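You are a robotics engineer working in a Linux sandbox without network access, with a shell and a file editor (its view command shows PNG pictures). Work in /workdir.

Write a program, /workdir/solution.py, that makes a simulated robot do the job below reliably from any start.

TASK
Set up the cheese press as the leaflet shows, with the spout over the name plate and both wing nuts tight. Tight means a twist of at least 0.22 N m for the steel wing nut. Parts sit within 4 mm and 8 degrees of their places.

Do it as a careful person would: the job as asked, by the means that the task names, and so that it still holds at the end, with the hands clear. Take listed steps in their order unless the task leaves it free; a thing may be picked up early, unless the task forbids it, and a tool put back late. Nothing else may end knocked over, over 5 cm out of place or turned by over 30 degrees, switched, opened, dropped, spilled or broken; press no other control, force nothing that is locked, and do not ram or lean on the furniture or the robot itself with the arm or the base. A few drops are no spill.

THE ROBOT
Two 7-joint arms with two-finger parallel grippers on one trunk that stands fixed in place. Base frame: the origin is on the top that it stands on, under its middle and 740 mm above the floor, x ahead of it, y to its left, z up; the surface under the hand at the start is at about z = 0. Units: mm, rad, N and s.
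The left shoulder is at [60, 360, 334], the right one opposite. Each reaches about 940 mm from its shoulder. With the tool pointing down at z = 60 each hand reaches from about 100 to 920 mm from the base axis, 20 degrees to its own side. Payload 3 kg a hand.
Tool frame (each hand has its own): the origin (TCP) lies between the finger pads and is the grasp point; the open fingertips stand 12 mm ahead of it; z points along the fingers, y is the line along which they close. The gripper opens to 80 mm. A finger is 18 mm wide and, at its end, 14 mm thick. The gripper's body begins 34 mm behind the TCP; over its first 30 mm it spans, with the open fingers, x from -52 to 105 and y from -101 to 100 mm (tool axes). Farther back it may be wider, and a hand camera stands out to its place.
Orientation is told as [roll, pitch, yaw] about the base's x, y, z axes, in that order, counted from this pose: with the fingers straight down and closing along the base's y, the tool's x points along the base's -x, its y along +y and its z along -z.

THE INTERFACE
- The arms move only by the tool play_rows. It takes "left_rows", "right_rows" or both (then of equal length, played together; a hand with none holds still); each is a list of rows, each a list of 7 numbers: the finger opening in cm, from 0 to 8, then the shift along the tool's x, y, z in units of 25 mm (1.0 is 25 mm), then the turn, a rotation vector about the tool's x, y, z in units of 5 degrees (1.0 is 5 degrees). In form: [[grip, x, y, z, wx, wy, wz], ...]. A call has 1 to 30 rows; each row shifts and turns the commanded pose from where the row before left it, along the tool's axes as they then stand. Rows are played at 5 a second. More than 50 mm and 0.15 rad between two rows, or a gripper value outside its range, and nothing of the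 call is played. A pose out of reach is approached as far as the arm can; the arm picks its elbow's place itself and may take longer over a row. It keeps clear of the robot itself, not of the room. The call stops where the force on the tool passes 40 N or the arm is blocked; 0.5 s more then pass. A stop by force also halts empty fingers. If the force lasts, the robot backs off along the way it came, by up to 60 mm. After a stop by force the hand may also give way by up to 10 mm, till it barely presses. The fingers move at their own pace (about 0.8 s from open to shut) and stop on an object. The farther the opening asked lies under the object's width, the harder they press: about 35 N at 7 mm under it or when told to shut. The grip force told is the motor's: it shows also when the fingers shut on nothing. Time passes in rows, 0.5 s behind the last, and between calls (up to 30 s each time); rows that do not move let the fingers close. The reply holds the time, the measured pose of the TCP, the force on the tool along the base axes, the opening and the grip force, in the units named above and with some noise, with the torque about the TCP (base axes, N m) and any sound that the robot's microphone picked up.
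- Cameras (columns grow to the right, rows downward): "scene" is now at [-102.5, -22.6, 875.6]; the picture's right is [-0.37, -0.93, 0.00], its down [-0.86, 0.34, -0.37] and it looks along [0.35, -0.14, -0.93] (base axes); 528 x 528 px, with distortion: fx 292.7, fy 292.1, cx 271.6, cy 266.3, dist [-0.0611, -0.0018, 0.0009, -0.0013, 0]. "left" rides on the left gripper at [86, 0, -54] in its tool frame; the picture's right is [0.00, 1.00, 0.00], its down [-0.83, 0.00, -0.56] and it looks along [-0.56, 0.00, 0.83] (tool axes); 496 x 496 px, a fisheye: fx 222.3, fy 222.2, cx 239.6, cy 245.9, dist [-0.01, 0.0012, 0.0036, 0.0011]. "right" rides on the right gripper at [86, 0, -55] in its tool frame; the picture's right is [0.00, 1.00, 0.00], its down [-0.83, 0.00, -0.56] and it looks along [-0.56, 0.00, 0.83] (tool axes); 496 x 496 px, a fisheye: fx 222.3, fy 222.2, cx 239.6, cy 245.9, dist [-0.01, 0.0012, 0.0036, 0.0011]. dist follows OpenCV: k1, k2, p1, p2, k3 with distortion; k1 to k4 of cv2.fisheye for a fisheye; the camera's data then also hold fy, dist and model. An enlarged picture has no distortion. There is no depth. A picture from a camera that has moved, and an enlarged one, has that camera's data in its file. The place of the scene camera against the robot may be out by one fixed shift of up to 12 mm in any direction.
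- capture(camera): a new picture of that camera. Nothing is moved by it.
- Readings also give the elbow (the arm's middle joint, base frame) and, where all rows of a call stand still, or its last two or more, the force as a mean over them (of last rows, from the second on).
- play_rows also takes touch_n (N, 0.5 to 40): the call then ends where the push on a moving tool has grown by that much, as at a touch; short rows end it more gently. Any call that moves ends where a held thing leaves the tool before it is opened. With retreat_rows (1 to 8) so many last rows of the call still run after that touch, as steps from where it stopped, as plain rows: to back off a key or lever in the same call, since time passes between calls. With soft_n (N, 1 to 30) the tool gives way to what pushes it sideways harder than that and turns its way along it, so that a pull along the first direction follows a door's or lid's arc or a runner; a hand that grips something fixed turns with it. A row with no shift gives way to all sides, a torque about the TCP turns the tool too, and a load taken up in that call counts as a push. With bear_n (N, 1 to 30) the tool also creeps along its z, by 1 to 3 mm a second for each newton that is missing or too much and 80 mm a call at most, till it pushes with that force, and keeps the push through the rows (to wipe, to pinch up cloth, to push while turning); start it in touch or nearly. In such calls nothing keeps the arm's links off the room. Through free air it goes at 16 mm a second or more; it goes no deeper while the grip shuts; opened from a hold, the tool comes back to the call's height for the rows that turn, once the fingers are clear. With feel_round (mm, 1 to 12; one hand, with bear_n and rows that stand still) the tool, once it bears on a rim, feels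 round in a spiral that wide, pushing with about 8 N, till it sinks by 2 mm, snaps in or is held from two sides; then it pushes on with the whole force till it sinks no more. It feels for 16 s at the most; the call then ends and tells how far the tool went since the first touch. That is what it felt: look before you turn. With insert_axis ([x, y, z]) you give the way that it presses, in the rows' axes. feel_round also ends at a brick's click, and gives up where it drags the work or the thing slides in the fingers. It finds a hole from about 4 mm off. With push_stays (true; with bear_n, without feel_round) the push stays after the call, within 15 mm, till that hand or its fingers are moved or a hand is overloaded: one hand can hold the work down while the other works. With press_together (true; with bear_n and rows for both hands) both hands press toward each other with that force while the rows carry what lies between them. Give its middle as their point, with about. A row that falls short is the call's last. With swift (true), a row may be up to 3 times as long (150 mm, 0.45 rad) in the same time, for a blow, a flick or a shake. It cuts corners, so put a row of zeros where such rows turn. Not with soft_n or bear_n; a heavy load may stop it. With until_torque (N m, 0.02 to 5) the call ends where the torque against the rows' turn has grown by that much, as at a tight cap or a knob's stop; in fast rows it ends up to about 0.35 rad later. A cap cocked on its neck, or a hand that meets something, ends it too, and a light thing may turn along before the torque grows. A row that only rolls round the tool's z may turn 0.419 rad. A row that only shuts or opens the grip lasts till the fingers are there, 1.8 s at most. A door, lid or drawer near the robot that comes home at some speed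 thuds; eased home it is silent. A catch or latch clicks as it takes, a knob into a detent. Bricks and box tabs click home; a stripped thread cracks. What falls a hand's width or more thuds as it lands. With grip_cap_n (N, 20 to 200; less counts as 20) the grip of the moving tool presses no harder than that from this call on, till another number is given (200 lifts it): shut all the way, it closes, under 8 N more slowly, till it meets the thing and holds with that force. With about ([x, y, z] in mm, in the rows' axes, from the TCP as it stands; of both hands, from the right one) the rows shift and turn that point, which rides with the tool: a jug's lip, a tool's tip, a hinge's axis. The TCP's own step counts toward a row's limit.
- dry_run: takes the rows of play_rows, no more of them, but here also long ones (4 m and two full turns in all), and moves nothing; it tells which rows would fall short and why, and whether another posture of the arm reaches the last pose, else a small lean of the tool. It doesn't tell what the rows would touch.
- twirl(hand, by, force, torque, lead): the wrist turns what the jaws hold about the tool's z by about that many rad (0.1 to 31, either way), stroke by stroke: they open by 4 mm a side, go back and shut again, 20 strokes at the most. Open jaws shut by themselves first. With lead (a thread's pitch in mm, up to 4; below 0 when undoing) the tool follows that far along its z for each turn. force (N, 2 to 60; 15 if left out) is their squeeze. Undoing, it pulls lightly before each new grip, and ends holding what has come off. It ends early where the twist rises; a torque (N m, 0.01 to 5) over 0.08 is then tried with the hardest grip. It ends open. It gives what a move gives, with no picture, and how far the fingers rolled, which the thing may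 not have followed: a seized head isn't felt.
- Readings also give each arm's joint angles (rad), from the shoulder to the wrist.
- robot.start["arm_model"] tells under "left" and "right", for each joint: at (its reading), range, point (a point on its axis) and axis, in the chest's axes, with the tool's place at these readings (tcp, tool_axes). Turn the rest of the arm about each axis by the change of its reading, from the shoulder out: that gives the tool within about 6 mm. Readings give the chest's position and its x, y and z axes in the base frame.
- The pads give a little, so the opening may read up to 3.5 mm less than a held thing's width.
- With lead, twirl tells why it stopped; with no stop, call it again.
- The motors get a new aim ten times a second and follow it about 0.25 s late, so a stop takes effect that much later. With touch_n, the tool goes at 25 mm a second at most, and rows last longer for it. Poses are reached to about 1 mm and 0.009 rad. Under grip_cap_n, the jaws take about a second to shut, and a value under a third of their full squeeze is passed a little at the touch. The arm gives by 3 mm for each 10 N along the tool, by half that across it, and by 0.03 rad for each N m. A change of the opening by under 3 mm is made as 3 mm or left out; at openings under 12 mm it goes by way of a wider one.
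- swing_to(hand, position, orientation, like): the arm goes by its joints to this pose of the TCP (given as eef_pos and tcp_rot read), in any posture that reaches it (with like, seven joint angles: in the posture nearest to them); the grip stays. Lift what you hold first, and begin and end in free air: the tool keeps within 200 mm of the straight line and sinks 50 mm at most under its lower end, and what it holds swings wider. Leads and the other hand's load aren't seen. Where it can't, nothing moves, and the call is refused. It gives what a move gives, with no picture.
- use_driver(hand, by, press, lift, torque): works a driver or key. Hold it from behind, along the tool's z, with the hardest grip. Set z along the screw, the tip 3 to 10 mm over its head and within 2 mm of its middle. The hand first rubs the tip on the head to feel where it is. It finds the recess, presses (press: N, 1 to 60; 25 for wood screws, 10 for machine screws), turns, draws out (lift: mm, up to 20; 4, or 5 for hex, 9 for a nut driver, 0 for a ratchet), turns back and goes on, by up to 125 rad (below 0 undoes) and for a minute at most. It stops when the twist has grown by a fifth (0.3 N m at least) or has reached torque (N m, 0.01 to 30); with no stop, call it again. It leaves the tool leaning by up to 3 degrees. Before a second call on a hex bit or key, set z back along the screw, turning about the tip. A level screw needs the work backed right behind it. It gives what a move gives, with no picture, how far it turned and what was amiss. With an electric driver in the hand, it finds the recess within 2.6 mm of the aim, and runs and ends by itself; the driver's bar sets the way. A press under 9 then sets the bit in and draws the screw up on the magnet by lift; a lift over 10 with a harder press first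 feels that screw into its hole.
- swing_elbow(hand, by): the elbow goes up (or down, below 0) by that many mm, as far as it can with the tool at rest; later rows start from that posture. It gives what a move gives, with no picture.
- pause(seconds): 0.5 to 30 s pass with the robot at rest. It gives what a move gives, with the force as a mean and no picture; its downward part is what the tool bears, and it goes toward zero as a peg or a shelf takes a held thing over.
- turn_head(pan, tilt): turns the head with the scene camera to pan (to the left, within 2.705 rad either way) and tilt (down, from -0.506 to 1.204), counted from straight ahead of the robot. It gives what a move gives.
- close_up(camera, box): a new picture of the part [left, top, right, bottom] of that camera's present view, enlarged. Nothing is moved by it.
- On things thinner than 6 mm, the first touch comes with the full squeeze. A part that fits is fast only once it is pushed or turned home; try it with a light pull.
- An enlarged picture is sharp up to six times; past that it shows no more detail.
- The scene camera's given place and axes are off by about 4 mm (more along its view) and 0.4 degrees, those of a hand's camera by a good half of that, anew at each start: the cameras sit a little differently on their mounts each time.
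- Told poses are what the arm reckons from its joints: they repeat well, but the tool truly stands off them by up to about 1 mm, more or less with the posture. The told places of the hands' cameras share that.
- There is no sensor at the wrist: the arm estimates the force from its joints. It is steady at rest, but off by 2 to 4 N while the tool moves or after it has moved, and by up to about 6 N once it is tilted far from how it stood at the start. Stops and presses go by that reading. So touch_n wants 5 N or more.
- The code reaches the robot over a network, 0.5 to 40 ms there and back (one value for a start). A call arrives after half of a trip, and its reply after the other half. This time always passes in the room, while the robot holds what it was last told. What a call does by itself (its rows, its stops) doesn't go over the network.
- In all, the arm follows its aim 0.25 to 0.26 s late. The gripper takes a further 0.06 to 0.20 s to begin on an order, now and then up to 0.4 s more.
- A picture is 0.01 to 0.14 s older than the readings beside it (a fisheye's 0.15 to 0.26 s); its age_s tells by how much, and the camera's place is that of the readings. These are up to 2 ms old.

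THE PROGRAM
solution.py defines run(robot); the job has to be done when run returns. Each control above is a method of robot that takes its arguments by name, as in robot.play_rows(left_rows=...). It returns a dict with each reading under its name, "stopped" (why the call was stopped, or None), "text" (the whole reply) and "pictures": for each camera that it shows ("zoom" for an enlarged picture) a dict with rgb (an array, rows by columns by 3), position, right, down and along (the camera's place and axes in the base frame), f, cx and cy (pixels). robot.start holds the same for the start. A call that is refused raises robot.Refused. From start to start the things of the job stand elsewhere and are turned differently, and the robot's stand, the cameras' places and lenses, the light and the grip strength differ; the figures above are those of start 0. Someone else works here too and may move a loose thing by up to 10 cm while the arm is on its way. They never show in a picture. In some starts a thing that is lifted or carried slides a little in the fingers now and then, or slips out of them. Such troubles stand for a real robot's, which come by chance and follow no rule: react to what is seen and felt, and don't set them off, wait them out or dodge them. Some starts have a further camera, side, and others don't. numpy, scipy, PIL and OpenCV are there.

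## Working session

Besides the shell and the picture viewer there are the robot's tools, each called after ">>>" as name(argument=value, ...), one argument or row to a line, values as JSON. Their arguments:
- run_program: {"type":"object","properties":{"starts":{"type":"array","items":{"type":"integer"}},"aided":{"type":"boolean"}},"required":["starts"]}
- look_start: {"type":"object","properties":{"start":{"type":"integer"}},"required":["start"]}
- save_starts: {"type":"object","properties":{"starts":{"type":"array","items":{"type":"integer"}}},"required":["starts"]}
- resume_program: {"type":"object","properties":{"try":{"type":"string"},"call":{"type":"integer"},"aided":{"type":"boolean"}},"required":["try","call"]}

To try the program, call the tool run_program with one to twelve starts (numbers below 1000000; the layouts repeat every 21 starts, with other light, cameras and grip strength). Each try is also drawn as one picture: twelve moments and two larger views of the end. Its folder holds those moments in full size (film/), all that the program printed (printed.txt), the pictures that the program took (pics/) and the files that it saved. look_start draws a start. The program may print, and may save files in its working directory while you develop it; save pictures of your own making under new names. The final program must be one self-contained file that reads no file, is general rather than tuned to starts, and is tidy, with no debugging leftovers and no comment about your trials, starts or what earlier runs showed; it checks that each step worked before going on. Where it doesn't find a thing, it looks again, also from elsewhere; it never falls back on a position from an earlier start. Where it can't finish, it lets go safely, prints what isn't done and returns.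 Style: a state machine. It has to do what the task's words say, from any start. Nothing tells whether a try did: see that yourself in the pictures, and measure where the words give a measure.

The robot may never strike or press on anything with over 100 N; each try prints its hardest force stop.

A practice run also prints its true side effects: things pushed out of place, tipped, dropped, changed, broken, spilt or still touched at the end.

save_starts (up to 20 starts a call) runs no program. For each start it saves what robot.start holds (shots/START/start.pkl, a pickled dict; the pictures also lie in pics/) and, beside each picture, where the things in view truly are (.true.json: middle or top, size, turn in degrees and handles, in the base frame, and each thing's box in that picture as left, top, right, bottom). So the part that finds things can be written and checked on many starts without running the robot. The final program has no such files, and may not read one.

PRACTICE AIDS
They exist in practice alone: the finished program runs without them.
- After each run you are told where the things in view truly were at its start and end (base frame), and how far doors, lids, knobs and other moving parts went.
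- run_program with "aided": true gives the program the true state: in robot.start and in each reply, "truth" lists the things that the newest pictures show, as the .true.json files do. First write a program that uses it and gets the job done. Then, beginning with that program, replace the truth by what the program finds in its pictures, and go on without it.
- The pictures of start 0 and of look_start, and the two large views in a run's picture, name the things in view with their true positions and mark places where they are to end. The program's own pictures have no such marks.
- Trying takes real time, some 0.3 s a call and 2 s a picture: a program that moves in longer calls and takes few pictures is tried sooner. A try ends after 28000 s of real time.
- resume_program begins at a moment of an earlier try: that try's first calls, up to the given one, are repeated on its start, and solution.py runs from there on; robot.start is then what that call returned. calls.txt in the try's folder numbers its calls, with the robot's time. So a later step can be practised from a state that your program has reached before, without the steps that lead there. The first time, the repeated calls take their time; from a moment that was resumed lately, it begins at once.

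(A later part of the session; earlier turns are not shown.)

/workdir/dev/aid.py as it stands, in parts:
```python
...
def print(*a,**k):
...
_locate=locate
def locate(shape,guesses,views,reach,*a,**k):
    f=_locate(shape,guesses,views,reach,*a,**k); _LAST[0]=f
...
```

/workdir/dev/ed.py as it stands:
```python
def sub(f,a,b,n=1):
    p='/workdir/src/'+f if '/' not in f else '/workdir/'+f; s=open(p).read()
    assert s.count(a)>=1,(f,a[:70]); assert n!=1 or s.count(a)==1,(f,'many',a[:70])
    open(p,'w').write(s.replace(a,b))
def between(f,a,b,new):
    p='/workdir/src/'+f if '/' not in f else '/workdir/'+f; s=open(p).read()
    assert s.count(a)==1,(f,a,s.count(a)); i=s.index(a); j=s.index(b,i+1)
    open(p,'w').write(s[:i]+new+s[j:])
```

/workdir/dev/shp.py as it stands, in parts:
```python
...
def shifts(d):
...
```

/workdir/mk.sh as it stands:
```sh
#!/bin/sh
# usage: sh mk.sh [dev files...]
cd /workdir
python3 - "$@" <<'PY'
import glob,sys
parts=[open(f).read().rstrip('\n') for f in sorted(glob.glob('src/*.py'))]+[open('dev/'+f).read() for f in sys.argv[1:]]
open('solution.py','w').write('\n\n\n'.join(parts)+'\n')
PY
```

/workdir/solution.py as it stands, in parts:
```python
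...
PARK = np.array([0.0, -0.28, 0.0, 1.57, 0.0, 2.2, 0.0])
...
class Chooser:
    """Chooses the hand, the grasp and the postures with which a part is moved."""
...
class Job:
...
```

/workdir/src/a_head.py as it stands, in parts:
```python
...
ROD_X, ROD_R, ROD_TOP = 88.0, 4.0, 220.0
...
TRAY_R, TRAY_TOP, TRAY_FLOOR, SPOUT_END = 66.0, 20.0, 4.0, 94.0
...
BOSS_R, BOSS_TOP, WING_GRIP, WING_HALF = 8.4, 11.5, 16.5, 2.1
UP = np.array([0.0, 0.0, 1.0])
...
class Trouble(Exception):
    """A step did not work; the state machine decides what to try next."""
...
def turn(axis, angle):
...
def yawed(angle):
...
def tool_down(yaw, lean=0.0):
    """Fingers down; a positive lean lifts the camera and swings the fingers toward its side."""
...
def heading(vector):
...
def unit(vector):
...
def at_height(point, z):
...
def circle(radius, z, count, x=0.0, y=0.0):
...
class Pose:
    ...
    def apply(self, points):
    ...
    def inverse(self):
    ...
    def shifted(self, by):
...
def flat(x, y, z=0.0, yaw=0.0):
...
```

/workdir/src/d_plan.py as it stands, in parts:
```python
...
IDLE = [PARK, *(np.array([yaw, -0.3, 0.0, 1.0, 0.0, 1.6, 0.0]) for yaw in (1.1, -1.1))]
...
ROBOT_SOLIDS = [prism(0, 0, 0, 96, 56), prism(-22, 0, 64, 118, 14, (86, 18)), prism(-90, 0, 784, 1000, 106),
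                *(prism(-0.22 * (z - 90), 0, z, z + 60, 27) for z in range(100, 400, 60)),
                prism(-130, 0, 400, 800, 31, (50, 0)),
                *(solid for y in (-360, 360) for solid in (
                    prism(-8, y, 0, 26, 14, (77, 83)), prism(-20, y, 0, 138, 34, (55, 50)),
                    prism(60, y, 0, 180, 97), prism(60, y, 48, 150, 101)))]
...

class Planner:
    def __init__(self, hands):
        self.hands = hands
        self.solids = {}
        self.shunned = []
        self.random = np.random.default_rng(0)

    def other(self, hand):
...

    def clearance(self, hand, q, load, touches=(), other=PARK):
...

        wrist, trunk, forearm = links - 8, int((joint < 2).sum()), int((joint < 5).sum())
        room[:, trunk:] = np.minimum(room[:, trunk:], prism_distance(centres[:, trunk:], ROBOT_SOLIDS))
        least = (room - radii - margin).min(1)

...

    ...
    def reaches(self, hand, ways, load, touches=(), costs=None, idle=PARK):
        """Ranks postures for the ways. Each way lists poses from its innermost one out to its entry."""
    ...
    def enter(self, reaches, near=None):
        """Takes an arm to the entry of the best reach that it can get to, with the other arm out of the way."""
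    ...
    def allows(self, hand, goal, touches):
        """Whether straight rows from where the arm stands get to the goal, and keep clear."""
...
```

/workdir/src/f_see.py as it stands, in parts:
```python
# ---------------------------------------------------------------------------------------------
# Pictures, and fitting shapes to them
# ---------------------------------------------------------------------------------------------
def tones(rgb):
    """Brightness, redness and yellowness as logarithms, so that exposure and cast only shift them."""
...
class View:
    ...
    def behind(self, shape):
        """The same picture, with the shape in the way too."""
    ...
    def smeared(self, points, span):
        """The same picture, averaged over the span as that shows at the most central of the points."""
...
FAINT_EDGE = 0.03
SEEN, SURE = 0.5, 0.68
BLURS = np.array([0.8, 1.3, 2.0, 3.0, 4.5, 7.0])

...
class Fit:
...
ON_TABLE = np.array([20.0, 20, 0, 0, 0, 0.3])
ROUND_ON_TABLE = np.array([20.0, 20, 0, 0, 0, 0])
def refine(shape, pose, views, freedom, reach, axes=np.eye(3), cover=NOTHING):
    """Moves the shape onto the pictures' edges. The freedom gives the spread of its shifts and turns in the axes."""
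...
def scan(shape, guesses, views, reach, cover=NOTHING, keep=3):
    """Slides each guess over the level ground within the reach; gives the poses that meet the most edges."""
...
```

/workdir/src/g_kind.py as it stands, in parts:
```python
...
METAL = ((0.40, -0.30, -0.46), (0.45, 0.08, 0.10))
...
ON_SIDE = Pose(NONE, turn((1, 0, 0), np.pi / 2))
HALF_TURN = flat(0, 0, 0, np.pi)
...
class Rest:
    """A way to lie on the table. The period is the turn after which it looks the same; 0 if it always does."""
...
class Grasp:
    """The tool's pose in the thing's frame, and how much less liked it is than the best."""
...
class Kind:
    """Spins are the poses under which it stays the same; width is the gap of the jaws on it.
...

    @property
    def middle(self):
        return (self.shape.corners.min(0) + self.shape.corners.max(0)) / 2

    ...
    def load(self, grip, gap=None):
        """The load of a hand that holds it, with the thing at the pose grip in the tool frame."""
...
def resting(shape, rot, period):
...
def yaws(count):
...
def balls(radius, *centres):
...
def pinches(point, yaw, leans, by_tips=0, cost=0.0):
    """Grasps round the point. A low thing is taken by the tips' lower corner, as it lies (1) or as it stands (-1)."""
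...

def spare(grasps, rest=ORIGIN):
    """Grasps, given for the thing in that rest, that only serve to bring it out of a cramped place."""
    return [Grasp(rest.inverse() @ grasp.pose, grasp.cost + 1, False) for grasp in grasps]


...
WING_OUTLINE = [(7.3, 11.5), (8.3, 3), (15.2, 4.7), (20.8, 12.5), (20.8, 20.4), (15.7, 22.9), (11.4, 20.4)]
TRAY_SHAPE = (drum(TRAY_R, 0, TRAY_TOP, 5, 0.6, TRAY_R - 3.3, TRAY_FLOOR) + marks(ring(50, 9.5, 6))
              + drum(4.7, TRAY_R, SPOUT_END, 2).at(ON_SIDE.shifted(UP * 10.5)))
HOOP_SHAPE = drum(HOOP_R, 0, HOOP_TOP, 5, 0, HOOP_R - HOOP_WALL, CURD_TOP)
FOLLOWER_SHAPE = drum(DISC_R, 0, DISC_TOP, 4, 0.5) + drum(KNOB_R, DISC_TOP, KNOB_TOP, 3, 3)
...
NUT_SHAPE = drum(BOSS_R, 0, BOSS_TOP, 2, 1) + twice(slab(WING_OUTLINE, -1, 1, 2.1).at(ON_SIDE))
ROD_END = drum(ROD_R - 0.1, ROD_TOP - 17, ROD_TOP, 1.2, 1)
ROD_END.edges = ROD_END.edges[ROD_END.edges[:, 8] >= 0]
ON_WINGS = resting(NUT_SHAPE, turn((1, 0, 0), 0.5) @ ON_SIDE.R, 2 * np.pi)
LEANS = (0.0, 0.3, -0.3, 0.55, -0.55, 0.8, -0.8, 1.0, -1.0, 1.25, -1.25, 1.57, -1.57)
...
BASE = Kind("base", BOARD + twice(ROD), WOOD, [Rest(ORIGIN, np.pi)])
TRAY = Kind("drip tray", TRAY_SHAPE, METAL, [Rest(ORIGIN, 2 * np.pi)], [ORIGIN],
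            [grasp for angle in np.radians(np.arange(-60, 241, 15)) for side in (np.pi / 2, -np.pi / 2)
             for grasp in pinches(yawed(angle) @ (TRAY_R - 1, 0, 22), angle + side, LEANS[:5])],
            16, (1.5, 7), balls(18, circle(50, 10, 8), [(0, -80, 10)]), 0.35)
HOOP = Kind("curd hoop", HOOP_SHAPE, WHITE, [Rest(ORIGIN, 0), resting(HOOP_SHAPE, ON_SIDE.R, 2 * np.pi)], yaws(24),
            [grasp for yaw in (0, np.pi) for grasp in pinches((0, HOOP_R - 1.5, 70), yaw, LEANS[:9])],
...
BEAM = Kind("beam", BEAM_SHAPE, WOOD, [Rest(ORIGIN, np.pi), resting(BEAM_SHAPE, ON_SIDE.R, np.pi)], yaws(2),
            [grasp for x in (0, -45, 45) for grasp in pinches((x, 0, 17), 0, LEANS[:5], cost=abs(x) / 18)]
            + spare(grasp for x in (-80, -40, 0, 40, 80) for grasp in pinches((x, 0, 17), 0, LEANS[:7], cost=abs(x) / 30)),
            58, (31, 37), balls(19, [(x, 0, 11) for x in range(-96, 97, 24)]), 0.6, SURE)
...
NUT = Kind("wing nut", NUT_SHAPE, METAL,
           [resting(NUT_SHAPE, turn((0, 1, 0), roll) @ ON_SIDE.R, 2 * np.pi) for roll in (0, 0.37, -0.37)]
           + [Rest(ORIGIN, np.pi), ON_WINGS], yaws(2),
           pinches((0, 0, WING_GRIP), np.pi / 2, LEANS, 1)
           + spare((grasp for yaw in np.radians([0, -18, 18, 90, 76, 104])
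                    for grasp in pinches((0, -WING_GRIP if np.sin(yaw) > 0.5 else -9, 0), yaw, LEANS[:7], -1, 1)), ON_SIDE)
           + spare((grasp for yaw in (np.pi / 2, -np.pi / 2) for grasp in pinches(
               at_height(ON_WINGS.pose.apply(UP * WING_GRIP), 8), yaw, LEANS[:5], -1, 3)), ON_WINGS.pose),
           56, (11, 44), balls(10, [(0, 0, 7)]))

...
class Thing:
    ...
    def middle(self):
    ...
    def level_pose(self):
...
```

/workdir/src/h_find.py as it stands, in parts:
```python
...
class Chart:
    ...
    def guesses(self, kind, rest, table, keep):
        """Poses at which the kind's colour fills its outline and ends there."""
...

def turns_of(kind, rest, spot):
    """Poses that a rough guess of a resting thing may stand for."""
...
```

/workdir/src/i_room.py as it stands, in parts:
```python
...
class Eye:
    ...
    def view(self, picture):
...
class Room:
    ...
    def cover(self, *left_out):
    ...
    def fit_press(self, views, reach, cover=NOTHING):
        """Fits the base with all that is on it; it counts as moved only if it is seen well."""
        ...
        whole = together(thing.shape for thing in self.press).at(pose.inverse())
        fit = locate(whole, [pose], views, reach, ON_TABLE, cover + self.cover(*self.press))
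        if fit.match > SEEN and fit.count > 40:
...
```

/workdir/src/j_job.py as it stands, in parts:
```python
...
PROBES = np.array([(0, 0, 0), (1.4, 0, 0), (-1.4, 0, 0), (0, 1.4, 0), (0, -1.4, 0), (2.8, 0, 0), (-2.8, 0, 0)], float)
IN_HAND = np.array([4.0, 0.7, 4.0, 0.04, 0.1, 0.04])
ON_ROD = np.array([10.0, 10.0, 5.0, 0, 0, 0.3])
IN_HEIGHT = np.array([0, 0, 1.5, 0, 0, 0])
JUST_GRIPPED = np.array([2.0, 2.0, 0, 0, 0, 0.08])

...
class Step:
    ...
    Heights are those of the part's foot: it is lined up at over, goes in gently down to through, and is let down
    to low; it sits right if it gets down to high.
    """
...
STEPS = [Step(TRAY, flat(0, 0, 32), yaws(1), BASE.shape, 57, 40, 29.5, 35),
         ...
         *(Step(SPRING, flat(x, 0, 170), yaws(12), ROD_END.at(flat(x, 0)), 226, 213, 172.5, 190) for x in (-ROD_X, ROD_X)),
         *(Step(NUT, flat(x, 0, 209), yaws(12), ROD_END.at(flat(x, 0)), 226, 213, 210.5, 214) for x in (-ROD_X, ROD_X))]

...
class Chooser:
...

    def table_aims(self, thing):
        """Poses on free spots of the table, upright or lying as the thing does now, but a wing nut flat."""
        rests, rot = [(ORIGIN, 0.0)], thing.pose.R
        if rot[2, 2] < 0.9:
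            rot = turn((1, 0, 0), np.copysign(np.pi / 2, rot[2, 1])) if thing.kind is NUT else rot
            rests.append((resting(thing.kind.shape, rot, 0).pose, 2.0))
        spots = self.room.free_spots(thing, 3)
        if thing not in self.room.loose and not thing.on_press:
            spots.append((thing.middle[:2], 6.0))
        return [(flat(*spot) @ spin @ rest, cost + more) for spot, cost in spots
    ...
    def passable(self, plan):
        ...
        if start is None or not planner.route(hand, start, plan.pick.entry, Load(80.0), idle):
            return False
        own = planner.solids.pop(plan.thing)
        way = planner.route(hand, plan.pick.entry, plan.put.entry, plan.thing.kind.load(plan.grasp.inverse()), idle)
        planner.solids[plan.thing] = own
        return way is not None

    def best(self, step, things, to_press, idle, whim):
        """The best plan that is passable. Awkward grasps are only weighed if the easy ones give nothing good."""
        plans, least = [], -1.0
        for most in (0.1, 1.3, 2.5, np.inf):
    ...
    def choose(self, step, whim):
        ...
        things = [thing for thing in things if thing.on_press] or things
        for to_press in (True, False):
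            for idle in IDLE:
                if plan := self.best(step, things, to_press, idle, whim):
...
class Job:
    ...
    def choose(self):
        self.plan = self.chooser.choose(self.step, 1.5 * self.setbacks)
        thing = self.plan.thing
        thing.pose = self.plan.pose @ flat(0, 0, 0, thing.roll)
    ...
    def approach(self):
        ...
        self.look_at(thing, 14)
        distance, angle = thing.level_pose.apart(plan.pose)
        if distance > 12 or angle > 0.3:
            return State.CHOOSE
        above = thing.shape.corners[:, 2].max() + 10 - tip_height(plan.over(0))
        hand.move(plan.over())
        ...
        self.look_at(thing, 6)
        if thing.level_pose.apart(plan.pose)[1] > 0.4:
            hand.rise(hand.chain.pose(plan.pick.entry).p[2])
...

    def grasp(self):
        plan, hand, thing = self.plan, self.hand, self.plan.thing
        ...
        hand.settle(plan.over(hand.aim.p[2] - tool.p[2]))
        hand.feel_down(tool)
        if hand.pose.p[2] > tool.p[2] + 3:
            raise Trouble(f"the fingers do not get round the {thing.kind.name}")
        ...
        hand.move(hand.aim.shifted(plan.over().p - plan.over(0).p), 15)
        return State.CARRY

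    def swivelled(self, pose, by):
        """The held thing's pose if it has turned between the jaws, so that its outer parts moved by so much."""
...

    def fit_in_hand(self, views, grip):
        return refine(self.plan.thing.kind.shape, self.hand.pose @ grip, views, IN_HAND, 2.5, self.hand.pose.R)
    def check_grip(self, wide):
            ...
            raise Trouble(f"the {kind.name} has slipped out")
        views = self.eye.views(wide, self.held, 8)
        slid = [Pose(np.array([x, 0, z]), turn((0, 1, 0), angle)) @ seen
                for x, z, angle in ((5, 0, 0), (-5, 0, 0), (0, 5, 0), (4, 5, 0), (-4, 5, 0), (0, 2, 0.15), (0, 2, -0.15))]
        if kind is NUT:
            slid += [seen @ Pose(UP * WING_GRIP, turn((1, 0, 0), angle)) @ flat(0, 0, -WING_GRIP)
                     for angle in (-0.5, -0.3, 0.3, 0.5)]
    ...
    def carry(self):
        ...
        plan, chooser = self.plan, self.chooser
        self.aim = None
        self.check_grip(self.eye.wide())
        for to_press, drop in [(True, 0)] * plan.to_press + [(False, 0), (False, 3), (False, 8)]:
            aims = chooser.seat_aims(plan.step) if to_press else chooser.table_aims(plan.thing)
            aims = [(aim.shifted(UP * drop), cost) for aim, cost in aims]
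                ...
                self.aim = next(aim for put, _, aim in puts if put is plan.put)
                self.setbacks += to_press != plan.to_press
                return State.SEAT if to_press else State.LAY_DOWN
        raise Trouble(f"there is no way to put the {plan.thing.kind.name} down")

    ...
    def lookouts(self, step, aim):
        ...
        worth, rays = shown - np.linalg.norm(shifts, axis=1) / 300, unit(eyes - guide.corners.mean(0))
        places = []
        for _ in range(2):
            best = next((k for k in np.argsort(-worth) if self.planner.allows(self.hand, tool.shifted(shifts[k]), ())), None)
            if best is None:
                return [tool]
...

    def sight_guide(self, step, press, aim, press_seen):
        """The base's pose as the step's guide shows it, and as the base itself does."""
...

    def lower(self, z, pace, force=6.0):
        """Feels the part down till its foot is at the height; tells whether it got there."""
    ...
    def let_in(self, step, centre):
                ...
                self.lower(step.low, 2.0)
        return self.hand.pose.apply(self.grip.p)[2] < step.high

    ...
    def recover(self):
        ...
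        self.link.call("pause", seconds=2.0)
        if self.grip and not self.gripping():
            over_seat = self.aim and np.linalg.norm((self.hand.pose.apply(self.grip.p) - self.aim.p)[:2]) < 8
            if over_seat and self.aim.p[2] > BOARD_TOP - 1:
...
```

View /tmp/a.png

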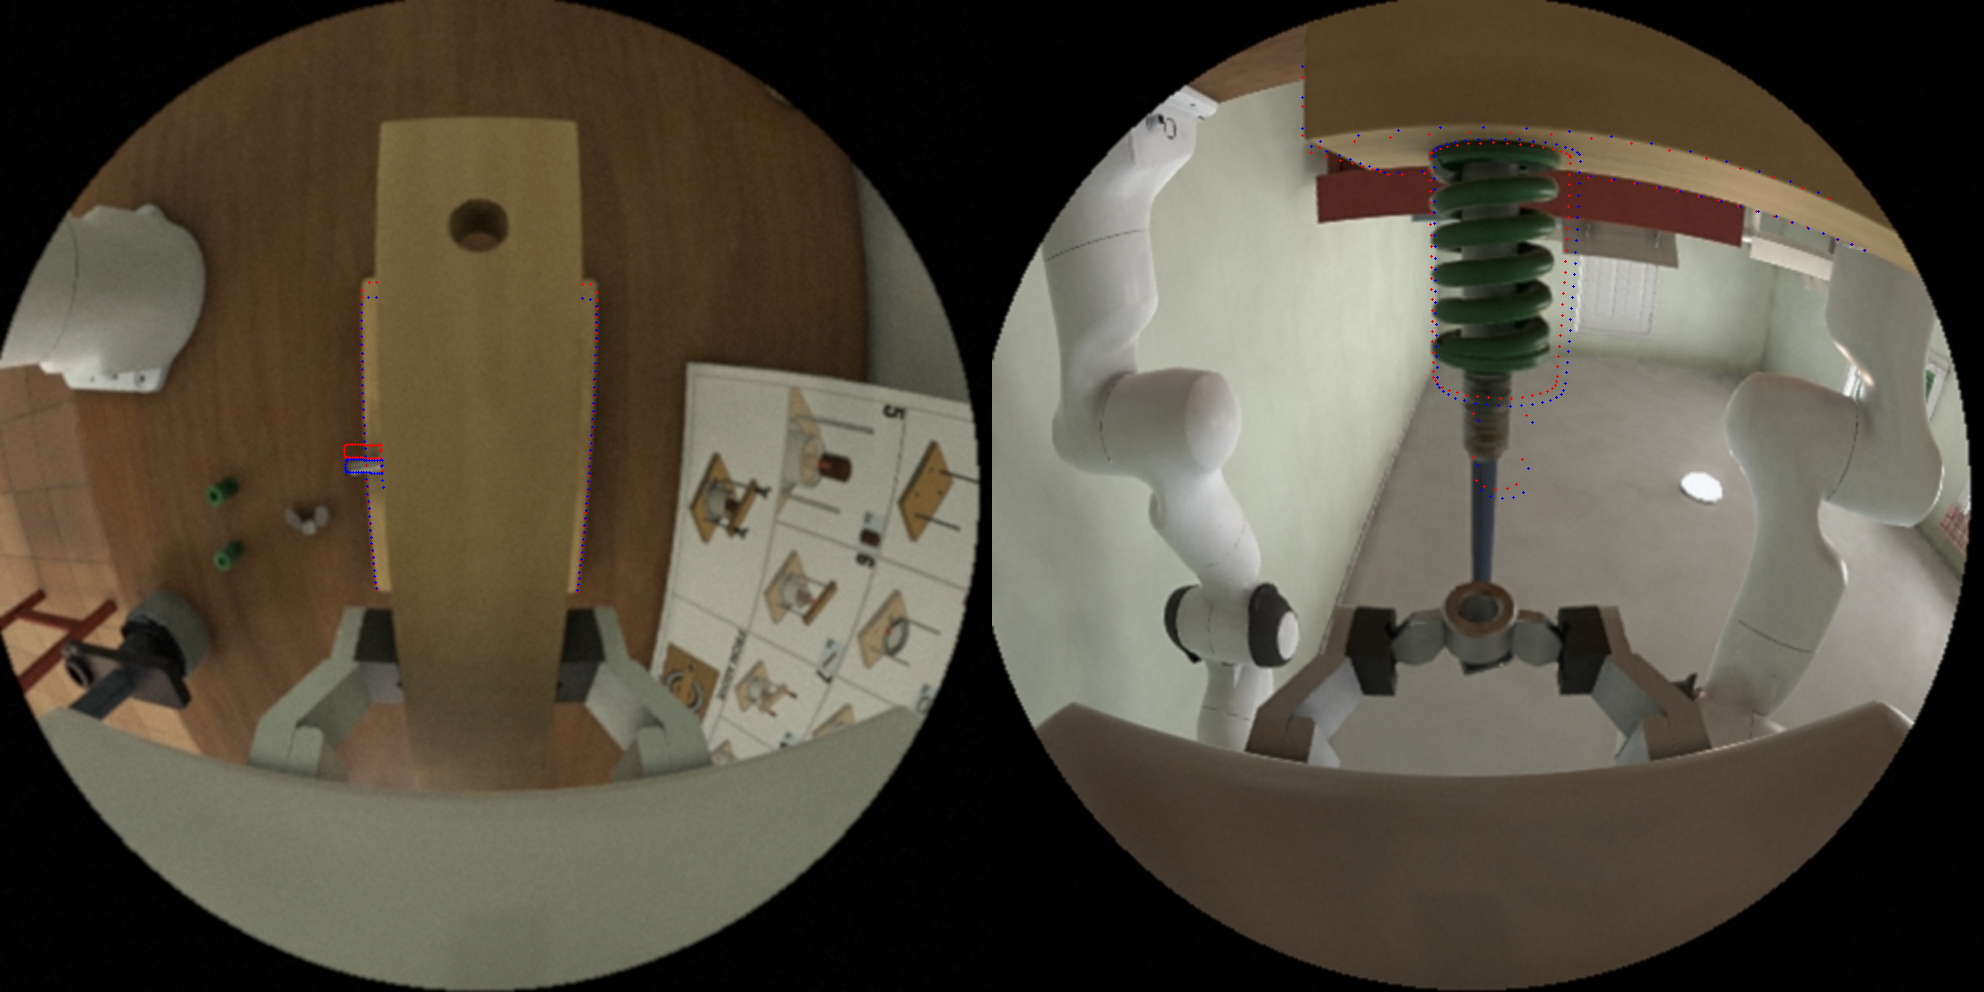

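```bash
cd /workdir; cp -r src src_037; cat > /tmp/e1.py <<'E'
exec(open('/workdir/dev/ed.py').read())
# shapes
sub('e_shape.py','''    @property
    def corners(self):''','''    def thinned(self, by):
        """The same shape, with its rounded edges drawn in."""
        return Shape(self.edges - by * np.eye(14)[12], self.solids, self.hulls)

    @property
    def corners(self):''')
# locate with a pull
between('h_find.py','def locate(','def turns_of','''def locate(shape, guesses, views, reach, freedom, cover=NOTHING, pull=0.0):
    """The best fit of the shape near the guesses; each millimetre from the first guess counts against it by the pull."""
    def worth(fit):
        return fit.match * fit.count / (fit.count + 10) - pull * fit.pose.apart(guesses[0])[0]

    starts, pitch = [], 0.0
    for group in [[view] for view in views] + [views] * (len(views) > 1):
        more, step = scan(shape, guesses, group, reach, cover)
        starts, pitch = starts + more, max(pitch, step)
    fits = [refine(shape, start, views, freedom, 1.5 * pitch, cover=cover) for start in starts]
    return max(fits, key=worth, default=Fit(guesses[0], 0.0, 0.0))


''')
sub('i_room.py','ON_TABLE, cover + self.cover(*self.press))','ON_TABLE, cover + self.cover(*self.press), PULL)')
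sub('f_see.py','SEEN, SURE = 0.5, 0.68\n','SEEN, SURE, PULL = 0.5, 0.68, 0.01\n')
# spout
sub('g_kind.py','''TRAY_SHAPE = (drum(TRAY_R, 0, TRAY_TOP, 5, 0.6, TRAY_R - 3.3, TRAY_FLOOR) + marks(ring(50, 9.5, 6))
              + drum(4.7, TRAY_R, SPOUT_END, 2).at(ON_SIDE.shifted(UP * 10.5)))
''','''PAN = drum(TRAY_R, 0, TRAY_TOP, 5, 0.6, TRAY_R - 3.3, TRAY_FLOOR) + marks(ring(50, 9.5, 6))
SPOUT = drum(4.7, TRAY_R, SPOUT_END, 2).at(ON_SIDE.shifted(UP * 10.5))
TRAY_SHAPE = PAN + SPOUT
''')
between('g_kind.py','TRAY = Kind(','HOOP = Kind','''TRAY = Kind("drip tray", TRAY_SHAPE, METAL, [Rest(ORIGIN, 2 * np.pi)], [ORIGIN],
            rim_pinches(range(-60, 136, 15), 1) + rim_pinches(range(45, 241, 15), -1)
            + spare(rim_pinches(range(150, 241, 15), 1) + rim_pinches(range(-60, 31, 15), -1)),
            16, (1.5, 7), balls(18, circle(50, 10, 8), [(0, -80, 10)]), 0.35)
''')
sub('g_kind.py','''def spare(grasps, rest=ORIGIN):
    """Grasps, given for the thing in that rest, that only serve to bring it out of a cramped place."""
    return [Grasp(rest.inverse() @ grasp.pose, grasp.cost + 1, False) for grasp in grasps]
''','''def rim_pinches(degrees, side):
    """Grasps on the tray's rim. The side tells where the camera is, which has to see the spout to seat the tray."""
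    return [grasp for angle in np.radians(degrees)
            for grasp in pinches(yawed(angle) @ (TRAY_R - 1, 0, 22), angle + side * np.pi / 2, LEANS[:5])]


def spare(grasps, rest=ORIGIN):
    """Grasps, given for the thing in that rest, that only serve to bring it out of a cramped place."""
    return [Grasp(rest.inverse() @ grasp.pose, grasp.cost + 1, False) for grasp in grasps]


def tip_pinches():
    """Grasps on the tips of a wing nut that rests on them; they seat it unless the hand would come from below."""
    point = at_height(ON_WINGS.pose.apply(UP * WING_GRIP), 7.7)
    grasps = spare([grasp for yaw in (np.pi / 2, -np.pi / 2) for grasp in pinches(point, yaw, LEANS[:7], -1)],
                   ON_WINGS.pose)
    return [Grasp(grasp.pose, grasp.cost, grasp.pose.R[2, 2] < 0.25) for grasp in grasps]
''')
between('g_kind.py','''           + spare((grasp for yaw in (np.pi / 2, -np.pi / 2)''','''           56, (11, 44)''','''           + tip_pinches(),
''')
sub('i_room.py','''            return False
        thing.pose = fit.pose
        return True
''','''            return False
        thing.pose = fit.pose
        if kind is TRAY:
            spout = locate(SPOUT, [fit.pose @ spin for spin in yaws(90)], views, 2, ROUND_ON_TABLE / 10,
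                           cover + PAN.at(fit.pose))
            if spout.match > SURE and spout.count > 15:
                thing.pose = flat(*fit.pose.p, heading(SPOUT.at(spout.pose).corners.mean(0) - fit.pose.p) + np.pi / 2)
        return True
''')
# planner leeway
sub('d_plan.py','''        self.shunned = []
''','''        self.shunned = []
        self.leeway = 0.0
''')
sub('d_plan.py','''        room[:, trunk:] = np.minimum(room[:, trunk:], prism_distance(centres[:, trunk:], ROBOT_SOLIDS))''',
'''        room[:, trunk:] = np.minimum(room[:, trunk:], prism_distance(centres[:, trunk:], ROBOT_SOLIDS) + self.leeway)''')
sub('d_plan.py','''class Planner:
''','''class Planner:
    """The leeway is how far a way may cut into the room that the robot is thought to keep round itself."""

''')
between('j_job.py','    def table_aims(self, thing):','        spots = self.room.free_spots','''    def table_aims(self, thing):
        """Poses on free spots of the table, upright or lying as the thing does now; a wing nut best on its wings."""
        rests, rot = [(ORIGIN, 0.0)], thing.pose.R
        if rot[2, 2] < 0.9 and thing.kind is NUT:
            face = ORIGIN if rot[2, 1] > 0 else HALF_TURN
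            rests += [(ON_WINGS.pose @ face, 2.0), (NUT.rests[0].pose @ face, 4.0)]
        elif rot[2, 2] < 0.9:
            rests.append((resting(thing.kind.shape, rot, 0).pose, 2.0))
''')
between('j_job.py','''        for to_press in (True, False):
            for idle in IDLE:''','''

# ---------------------------------------------------------------------------------------------
# Turning a wing nut''','''        moves = [(step, things, True), (step, things, False)]
        for other in self.room.loose:
            apart = min(np.linalg.norm(other.middle - thing.middle) - thing.kind.size for thing in things)
            if other not in things and apart < other.kind.size + 60:
                moves.append((next(own for own in STEPS if own.kind is other.kind), [other], False))
        for self.planner.leeway in (0.0, 6.0, 14.0):
            for move in moves:
                for idle in IDLE:
                    if plan := self.best(*move, idle, whim):
                        return plan
        self.room.doubted += [(thing.kind, thing.middle) for thing in things]
        raise Trouble(f"no arm can move the {step.kind.name}")
''')
sub('j_job.py','226, 213, 210.5, 214)','226, 213, 204, 214)')
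sub('j_job.py','''    to low; it sits right if it gets down to high.''','''    to low; it sits right if it gets down to high, but no lower than its seat.''')
sub('j_job.py','''        return self.hand.pose.apply(self.grip.p)[2] < step.high''','''        return step.seat.p[2] - 3.5 < self.hand.pose.apply(self.grip.p)[2] < step.high''')
sub('j_job.py','''        distance, angle = thing.level_pose.apart(plan.pose)
        if distance''','''        distance, angle = thing.level_pose.apart(plan.pose)
        if self.askew():
            return State.LEVEL
        if distance''')
between('j_job.py','''        if thing.level_pose.apart(plan.pose)[1] > 0.4:''','''    def grasp(self):''','''        if self.askew() or thing.level_pose.apart(plan.pose)[1] > 0.4:
            hand.rise(hand.chain.pose(plan.pick.entry).p[2])
            return State.LEVEL if self.askew() else State.CHOOSE
        return State.GRASP

    def askew(self):
        """Whether the thing is a nut that has rolled onto one wing, so that its wings would sit askew in the jaws."""
        return abs(self.plan.thing.roll) > 0.2 and abs(self.plan.grasp.R[0, 1]) > 0.9 and self.setbacks < 4

    def level(self):
        """The fingertips press both wings of a rolled nut down onto the table, where it then stays."""
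        nut = self.plan.thing
        self.setbacks += 1

        def presser(yaw):
            return Pose(at_height(nut.pose.apply(UP * PRESS_AT), PRESS_Z), tool_down(heading(nut.pose.R[:, 2]) + yaw))

        ways = [[presser(yaw), presser(yaw).shifted(UP * 50)] for yaw in (0, np.pi)]
        reach = self.planner.enter([reach for hand in self.hands
                                    for reach in self.planner.reaches(hand, ways, Load(PRESS_GAP), (nut, "table"))])
        self.plan.pick, hand = reach, reach.hand
        hand.jaws(NUT.opening)
        self.look_at(nut, 8)
        tool = presser(np.pi * reach.index)
        hand.jaws(PRESS_GAP)
        hand.settle(tool.shifted(UP * 25))
        hand.feel_down(tool.shifted(UP * 13))
        hand.feel_down(tool, 1.0)
        hand.rise(PRESS_Z + 4, 1.5)
        hand.rise(PRESS_Z + 50)
        hand.jaws(NUT.opening)
        nut.pose = flat(*nut.middle[:2], 0, heading(nut.pose.R[:, 2]) + np.pi / 2) @ ON_WINGS.pose
        self.look_at(nut, 8)
        return State.CHOOSE

''')
sub('j_job.py','''JUST_GRIPPED = ''','''PRESS_AT, PRESS_Z, PRESS_GAP = 24.5, 19.0, 26.0
JUST_GRIPPED = ''')
sub('j_job.py','''        hand.feel_down(tool)
        if hand.pose.p[2] > tool.p[2] + 3:''','''        hand.feel_down(tool.shifted(UP * 3))
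        hand.feel_down(tool, 1.0)
        if hand.pose.p[2] > tool.p[2] + 3:''')
sub('j_job.py','''    def fit_in_hand(self''','''    def twisted(self):
        """Whether the jaws have shut further since they took the thing."""
        return self.hand.load.gap - self.hand.gap > 4

    def fit_in_hand(self''')
between('j_job.py','''        views = self.eye.views(wide, self.held, 8)
''','''        if kind is NUT:
            slid''','''        if self.twisted() and self.plan.to_press:
            raise Trouble(f"the {kind.name} has turned in the jaws")
        views = self.eye.views(wide, self.held, 8)
        slid = [Pose(np.array([x, 0, z]), turn((0, 1, 0), angle)) @ seen for x, z, angle in SLIDES]
        if kind is BEAM:
            slid += [Pose(seen.R[:, 0] * x, turn((0, 1, 0), angle)) @ seen
                     for x in (-12, -6, 0, 6, 12) for angle in (-0.09, 0, 0.09)]
''')
sub('j_job.py','IN_HAND = np','''SLIDES = [(5, 0, 0), (-5, 0, 0), (0, 5, 0), (4, 5, 0), (-4, 5, 0), (0, 2, 0.15), (0, 2, -0.15)]
IN_HAND = np''')
sub('j_job.py','''                self.setbacks += to_press != plan.to_press
''','''                self.setbacks += to_press != plan.to_press
                plan.to_press = to_press
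''')
sub('j_job.py','''        self.aim = None
        self.check_grip(self.eye.wide())
''','''        self.check_grip(self.eye.wide())
        self.aim = None
''')
sub('j_job.py','''        self.plan = self.chooser.choose(self.step, 1.5 * self.setbacks)
''','''        self.plan, self.aim = self.chooser.choose(self.step, 1.5 * self.setbacks), None
''')
sub('j_job.py','''        places = []
        for _ in range(2):
            best = next((k for k in np.argsort(-worth) if self.planner.allows(self.hand, tool.shifted(shifts[k]), ())), None)
''','''        places, touches = [], self.chooser.touches(step)
        for _ in range(2):
            best = next((k for k in np.argsort(-worth)
                         if self.planner.allows(self.hand, tool.shifted(shifts[k]), touches)), None)
''')
between('j_job.py','    def sight_guide(','    def lower(','''    def guide_views(self, place, guide):
        self.hand.move(place, 20)
        wide = self.eye.wide()
        self.check_grip(wide)
        return wide.behind(self.held), [view.behind(self.held) for view in self.eye.views(wide, guide, 10)]

    def sight_rod(self, step, press, aim):
        """The base's pose as the rod ends show it. Their thread is blurred out; from the side it shows thinner."""
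        guide = step.guide.at(press)
        self.hand.rise(self.tool_for(aim, step.over + 8).p[2])
        views = [view.smeared(guide.corners, UP * NUT_PITCH)
                 for place in self.lookouts(step, aim) for view in self.guide_views(place, guide)[1]]
        steepness = abs(unit(views[0].camera.p - guide.corners.mean(0))[2])
        shape = step.guide.thinned(np.interp(steepness, (0.15, 0.6), (0.27, 0.0)))
        freedom = (ON_TABLE if step.kind is BEAM else ROUND_ON_TABLE) + IN_HEIGHT
        fit = locate(shape, [press], views, 10, freedom, pull=PULL)
        if fit.match < SEEN - 0.03 * self.setbacks:
            raise Trouble("the rod is not where it was seen")
        return (flat(*fit.pose.p[:2], 0, fit.pose.yaw),) * 2

    def sight_guide(self, step, press, aim):
        """The base's pose as the step's guide shows it, and as the base itself does."""
        wide, views = self.guide_views(self.tool_for(aim, step.over), step.guide.at(press))
        fit = locate(step.guide, [press], views, 5, ON_TABLE if step.kind is TRAY else ROUND_ON_TABLE)
        by_guide = fit.pose if fit.match > SEEN else press
        fit = locate(BASE.shape, [by_guide], [wide], 5, ON_TABLE, self.room.cover(self.room.base))
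        return by_guide, fit.pose if fit.match > SURE and fit.pose.apart(by_guide)[0] < 4 else by_guide

    def seat(self):
        """Lines the part up with its guide by sight, and feels it down; tries beside that if it does not go in."""
        step, hand, room = self.step, self.hand, self.room
        wide, place = self.eye.wide(), room.base.pose.inverse() @ self.aim
        self.check_grip(wide)
        if not step.on_rod and not room.fit_press([wide], 10, self.held):
            raise Trouble("the press is not where it was seen")
        press = room.base.pose
        for probe in PROBES:
            hand.move(self.tool_for(press @ place, self.foot))
            press, base = (self.sight_rod if step.on_rod else self.sight_guide)(step, press, press @ place)
            self.aim = (press @ place).shifted(yawed(heading(hand.aim.R[:, 1]) + np.pi / 2) @ probe)
            hand.move(self.tool_for(self.aim, self.foot))
            hand.settle(self.tool_for(self.aim, step.over), 0.3)
            if self.let_in(step, (base @ place).p):
                self.let_go()
                return State.CHECK
            hand.rise(self.tool_for(self.aim, step.over).p[2], 10)
        raise Trouble(f"the {step.kind.name} does not go in")

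''')
sub('j_job.py','''        self.hand.rise(self.tool_for(aim, step.over + 8).p[2])
        views''','''        self.hand.rise(self.tool_for(aim, step.over + 8).p[2])
        views''')
between('j_job.py','''        if self.grip and not self.gripping():
''','''        return State.CARRY

    def give_up''','''        if self.grip and self.aim and self.plan.to_press:
            off = self.hand.pose.apply(self.grip.p) - at_height(self.aim.p, self.step.over)
            if np.linalg.norm(off[:2]) < 8 and (not self.gripping() or (self.twisted() and off[2] < 2)):
                self.let_go()
                return State.CHECK
        if self.grip and not self.gripping():
            self.grip = None
        self.back_off()
        if self.grip is None:
            return State.SURVEY
        self.plan.to_press &= self.setbacks % 2 == 1 and not self.twisted()
''')
sub('g_kind.py','ROD_END = drum(ROD_R - 0.1, ROD_TOP - 17, ROD_TOP, 1.2, 1)','ROD_END = drum(ROD_R - 0.1, ROD_TOP - 17, ROD_TOP - 0.15, 1.2, 1)')
E
python3 /tmp/e1.py; sh mk.sh aid.py; python3 -c "
exec(open('/workdir/dev/off.py').read())
for g in NUT.grasps:
    t=ON_WINGS.pose@g.pose
    if level(t,0): print(g.seats,g.cost,'lean',np.arccos(-g.pose.R[2,2]).round(2),'world',np.arccos(-t.R[2,2]).round(2),'tip',tip_height(t).round(1),'wing in tool',g.pose.inverse().apply([[20.8,0,12.5],[20.8,0,20.4]]).ravel())
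print(ON_WINGS.pose.apply([[20.8,0,12.5],[20.8,0,20.4],[15.7,0,22.9],[0,-8.4,11.5],[0,8.4,11.5]]))
"; cat dev/mock.py
```

```text
False 1.0 lean 2.07 world 0.0 tip 0.7 wing in tool [ -3.51 -20.8    5.81   3.42 -20.8    9.6 ]
False 2.6500000000000004 lean 2.62 world 0.55 tip 0.4 wing in tool [ -6.98 -20.8    5.64  -3.05 -20.8   12.49]
True 3.2 lean 1.52 world 0.55 tip 0.4 wing in tool [  0.99 -20.8    9.31   8.88 -20.8    8.91]
False 3.4000000000000004 lean 2.87 world 0.8 tip 0.6 wing in tool [ -7.02 -20.8    5.04  -4.91 -20.8   12.66]
True 4.2 lean 1.27 world 0.8 tip 0.6 wing in tool [  2.13 -20.8   10.08   9.68 -20.8    7.75]
False 1.0 lean 2.07 world 0.0 tip 0.7 wing in tool [ 3.51 20.8   5.81 -3.42 20.8   9.6 ]
True 2.6500000000000004 lean 1.52 world 0.55 tip 0.4 wing in tool [-0.99 20.8   9.31 -8.88 20.8   8.91]
False 3.2 lean 2.62 world 0.55 tip 0.4 wing in tool [ 6.98 20.8   5.64  3.05 20.8  12.49]
True 3.4000000000000004 lean 1.27 world 0.8 tip 0.6 wing in tool [-2.13 20.8  10.08 -9.68 20.8   7.75]
False 4.2 lean 2.87 world 0.8 tip 0.6 wing in tool [ 7.02 20.8   5.04  4.91 20.8  12.66]
[[ 20.8   -2.7    6.89]
 [ 20.8   -9.63   3.1 ]
 [ 15.7  -11.82   1.91]
 [  0.     2.21   0.  ]
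 [  0.    -5.84  14.74]]
import sys,time,glob,os,pickle; sys.path[:0]=['/workdir','/workdir/dev']; os.chdir('/workdir')
for _f in sorted(glob.glob('/workdir/src/*.py')): exec(compile(open(_f).read(),_f,'exec'))
from lay import things
np.set_printoptions(precision=2,suppress=True,linewidth=200)
KINDS={'cheese press leaflet':LEAFLET,'press base':BASE,'drip tray':TRAY,'curd hoop':HOOP,'press beam':BEAM,'follower disc':FOLLOWER,'press spring':SPRING,'steel wing nut':NUT,'pusher block':PUSHER}
def true_pose(t):
    P=flat(*t['centre'][:2],t['foot_top_z'][0],np.radians(t['yaw']))
    if t['name']=='drip tray': P=P@flat(0,14)
    if t['name']=='steel wing nut': P=P@ON_SIDE.shifted(np.array([0,11.5,8.5]))
    return P
class Rob: pass
def job_of(s,T=None):
    r=Rob(); r.start=pickle.load(open(f'shots/0/start.pkl','rb'))
    for h in('left','right'): r.start[h+'_joint angles']=PARK.tolist()
    j=Job(r); room=j.room; T=T or things(s); room.table=580
    for t in T:
        if t['name']=='canning jar':
            room.clutter.append(prism(*t['centre'][:2],0,t['size'][2]+5,t['size'][0]/2+14))
            if t['centre'][0]==620: room.table=t['centre'][1]+730+580
            if t['centre'][0]==690: room.table=t['centre'][1]-280+580
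            continue
        th=Thing(KINDS[t['name']],true_pose(t))
        if th.kind is BASE: room.base=th
        elif th.kind is LEAFLET: room.leaflet=th
        else: room.loose.append(th)
    return j
def play(j,tag):
    room=j.room; out=[]
    for step in STEPS:
        for k in range(3):
            j.planner.solids=room.solids(); t=time.time()
            if not j.in_sight(): out.append('?'); break
            try: p=j.chooser.choose(step,0)
            except Trouble as e: out.append('FAIL-'+step.kind.name); room.loose.remove([t for t in room.loose if t.kind is step.kind][0]); break
            out.append('%s%s%.0f/%.0fs'%(p.pick.hand.side[0],('' if p.to_press else 'RELAY')+('' if p.pick.idle is PARK else '*'),p.cost,time.time()-t))
            if p.to_press: room.loose.remove(p.thing); break
            tool=p.pick.hand.chain.pose(p.put.entry); p.thing.pose=(tool@p.grasp.inverse()).shifted(-UP*HOVER)
        room.placed.append(Thing(step.kind,room.base.pose@step.seat,1,True))
    j.planner.solids=room.solids()
    for nut in room.placed[-2:]:
        ways=[Fork.way(nut.pose.p,a) for a in np.arange(12)*np.pi/6]
        R=[r for i in IDLE for h in j.hands for r in j.planner.reaches(h,ways,Load(FORK_OPEN),('rods',*room.placed),[5.*(i is not PARK)]*12,i)]
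        out.append('F%.0f'%min(r.cost for r in R) if R else 'FAIL-fork')
    print(tag,room.base.pose.p[:2],' '.join(out),flush=True)
if __name__=='__main__':
    from data import *
    for d in list({int(d.split('start')[-1])%21:d for d in SURVEYS}.values())[int(sys.argv[1])::int(sys.argv[2])]:
        play(job_of(0,all_truth([r for r in records(d) if r['tag'] in('park','tile')])),d.split('/')[-1])
```

```bash
cd /workdir; python3 - <<'E'
exec(open('/workdir/dev/ed.py').read())
sub('g_kind.py','WING_GRIP), 7.7)','WING_GRIP), 8)')
E
cat > dev/x_nut.py <<'E'
STEPS[:]=STEPS[7:]+STEPS[:7]
_forced=set()
_ch=Chooser.choose
def _choose(self,step,whim):
    n=len(self.room.placed)
    if n not in _forced:
        _forced.add(n); _FLAT[0]=True
        p=self.best(step,[t for t in self.room.loose if t.kind is NUT],False,PARK,0)
        if p: return p
    _FLAT[0]=False
    return _ch(self,step,whim)
Chooser.choose=_choose
_FLAT=[False]
_ta=Chooser.table_aims
def _aims(self,thing):
    A=_ta(self,thing)
    return [(a@flat(0,0,0,0.08),c) for a,c in A if abs(a.R[2,2])<0.1] if _FLAT[0] else A
Chooser.table_aims=_aims
_nt=Job.next_task
Job.next_task=lambda s: State.FINISH if len(s.room.placed)==2 else _nt(s)
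GUARD=1500
E
sh mk.sh aid.py x_nut.py; python3 -c "import ast;ast.parse(open('solution.py').read())"; (python3 dev/mock.py 0 1 > /tmp/mock.txt 2>&1 &)
```

```text
(no output)
```

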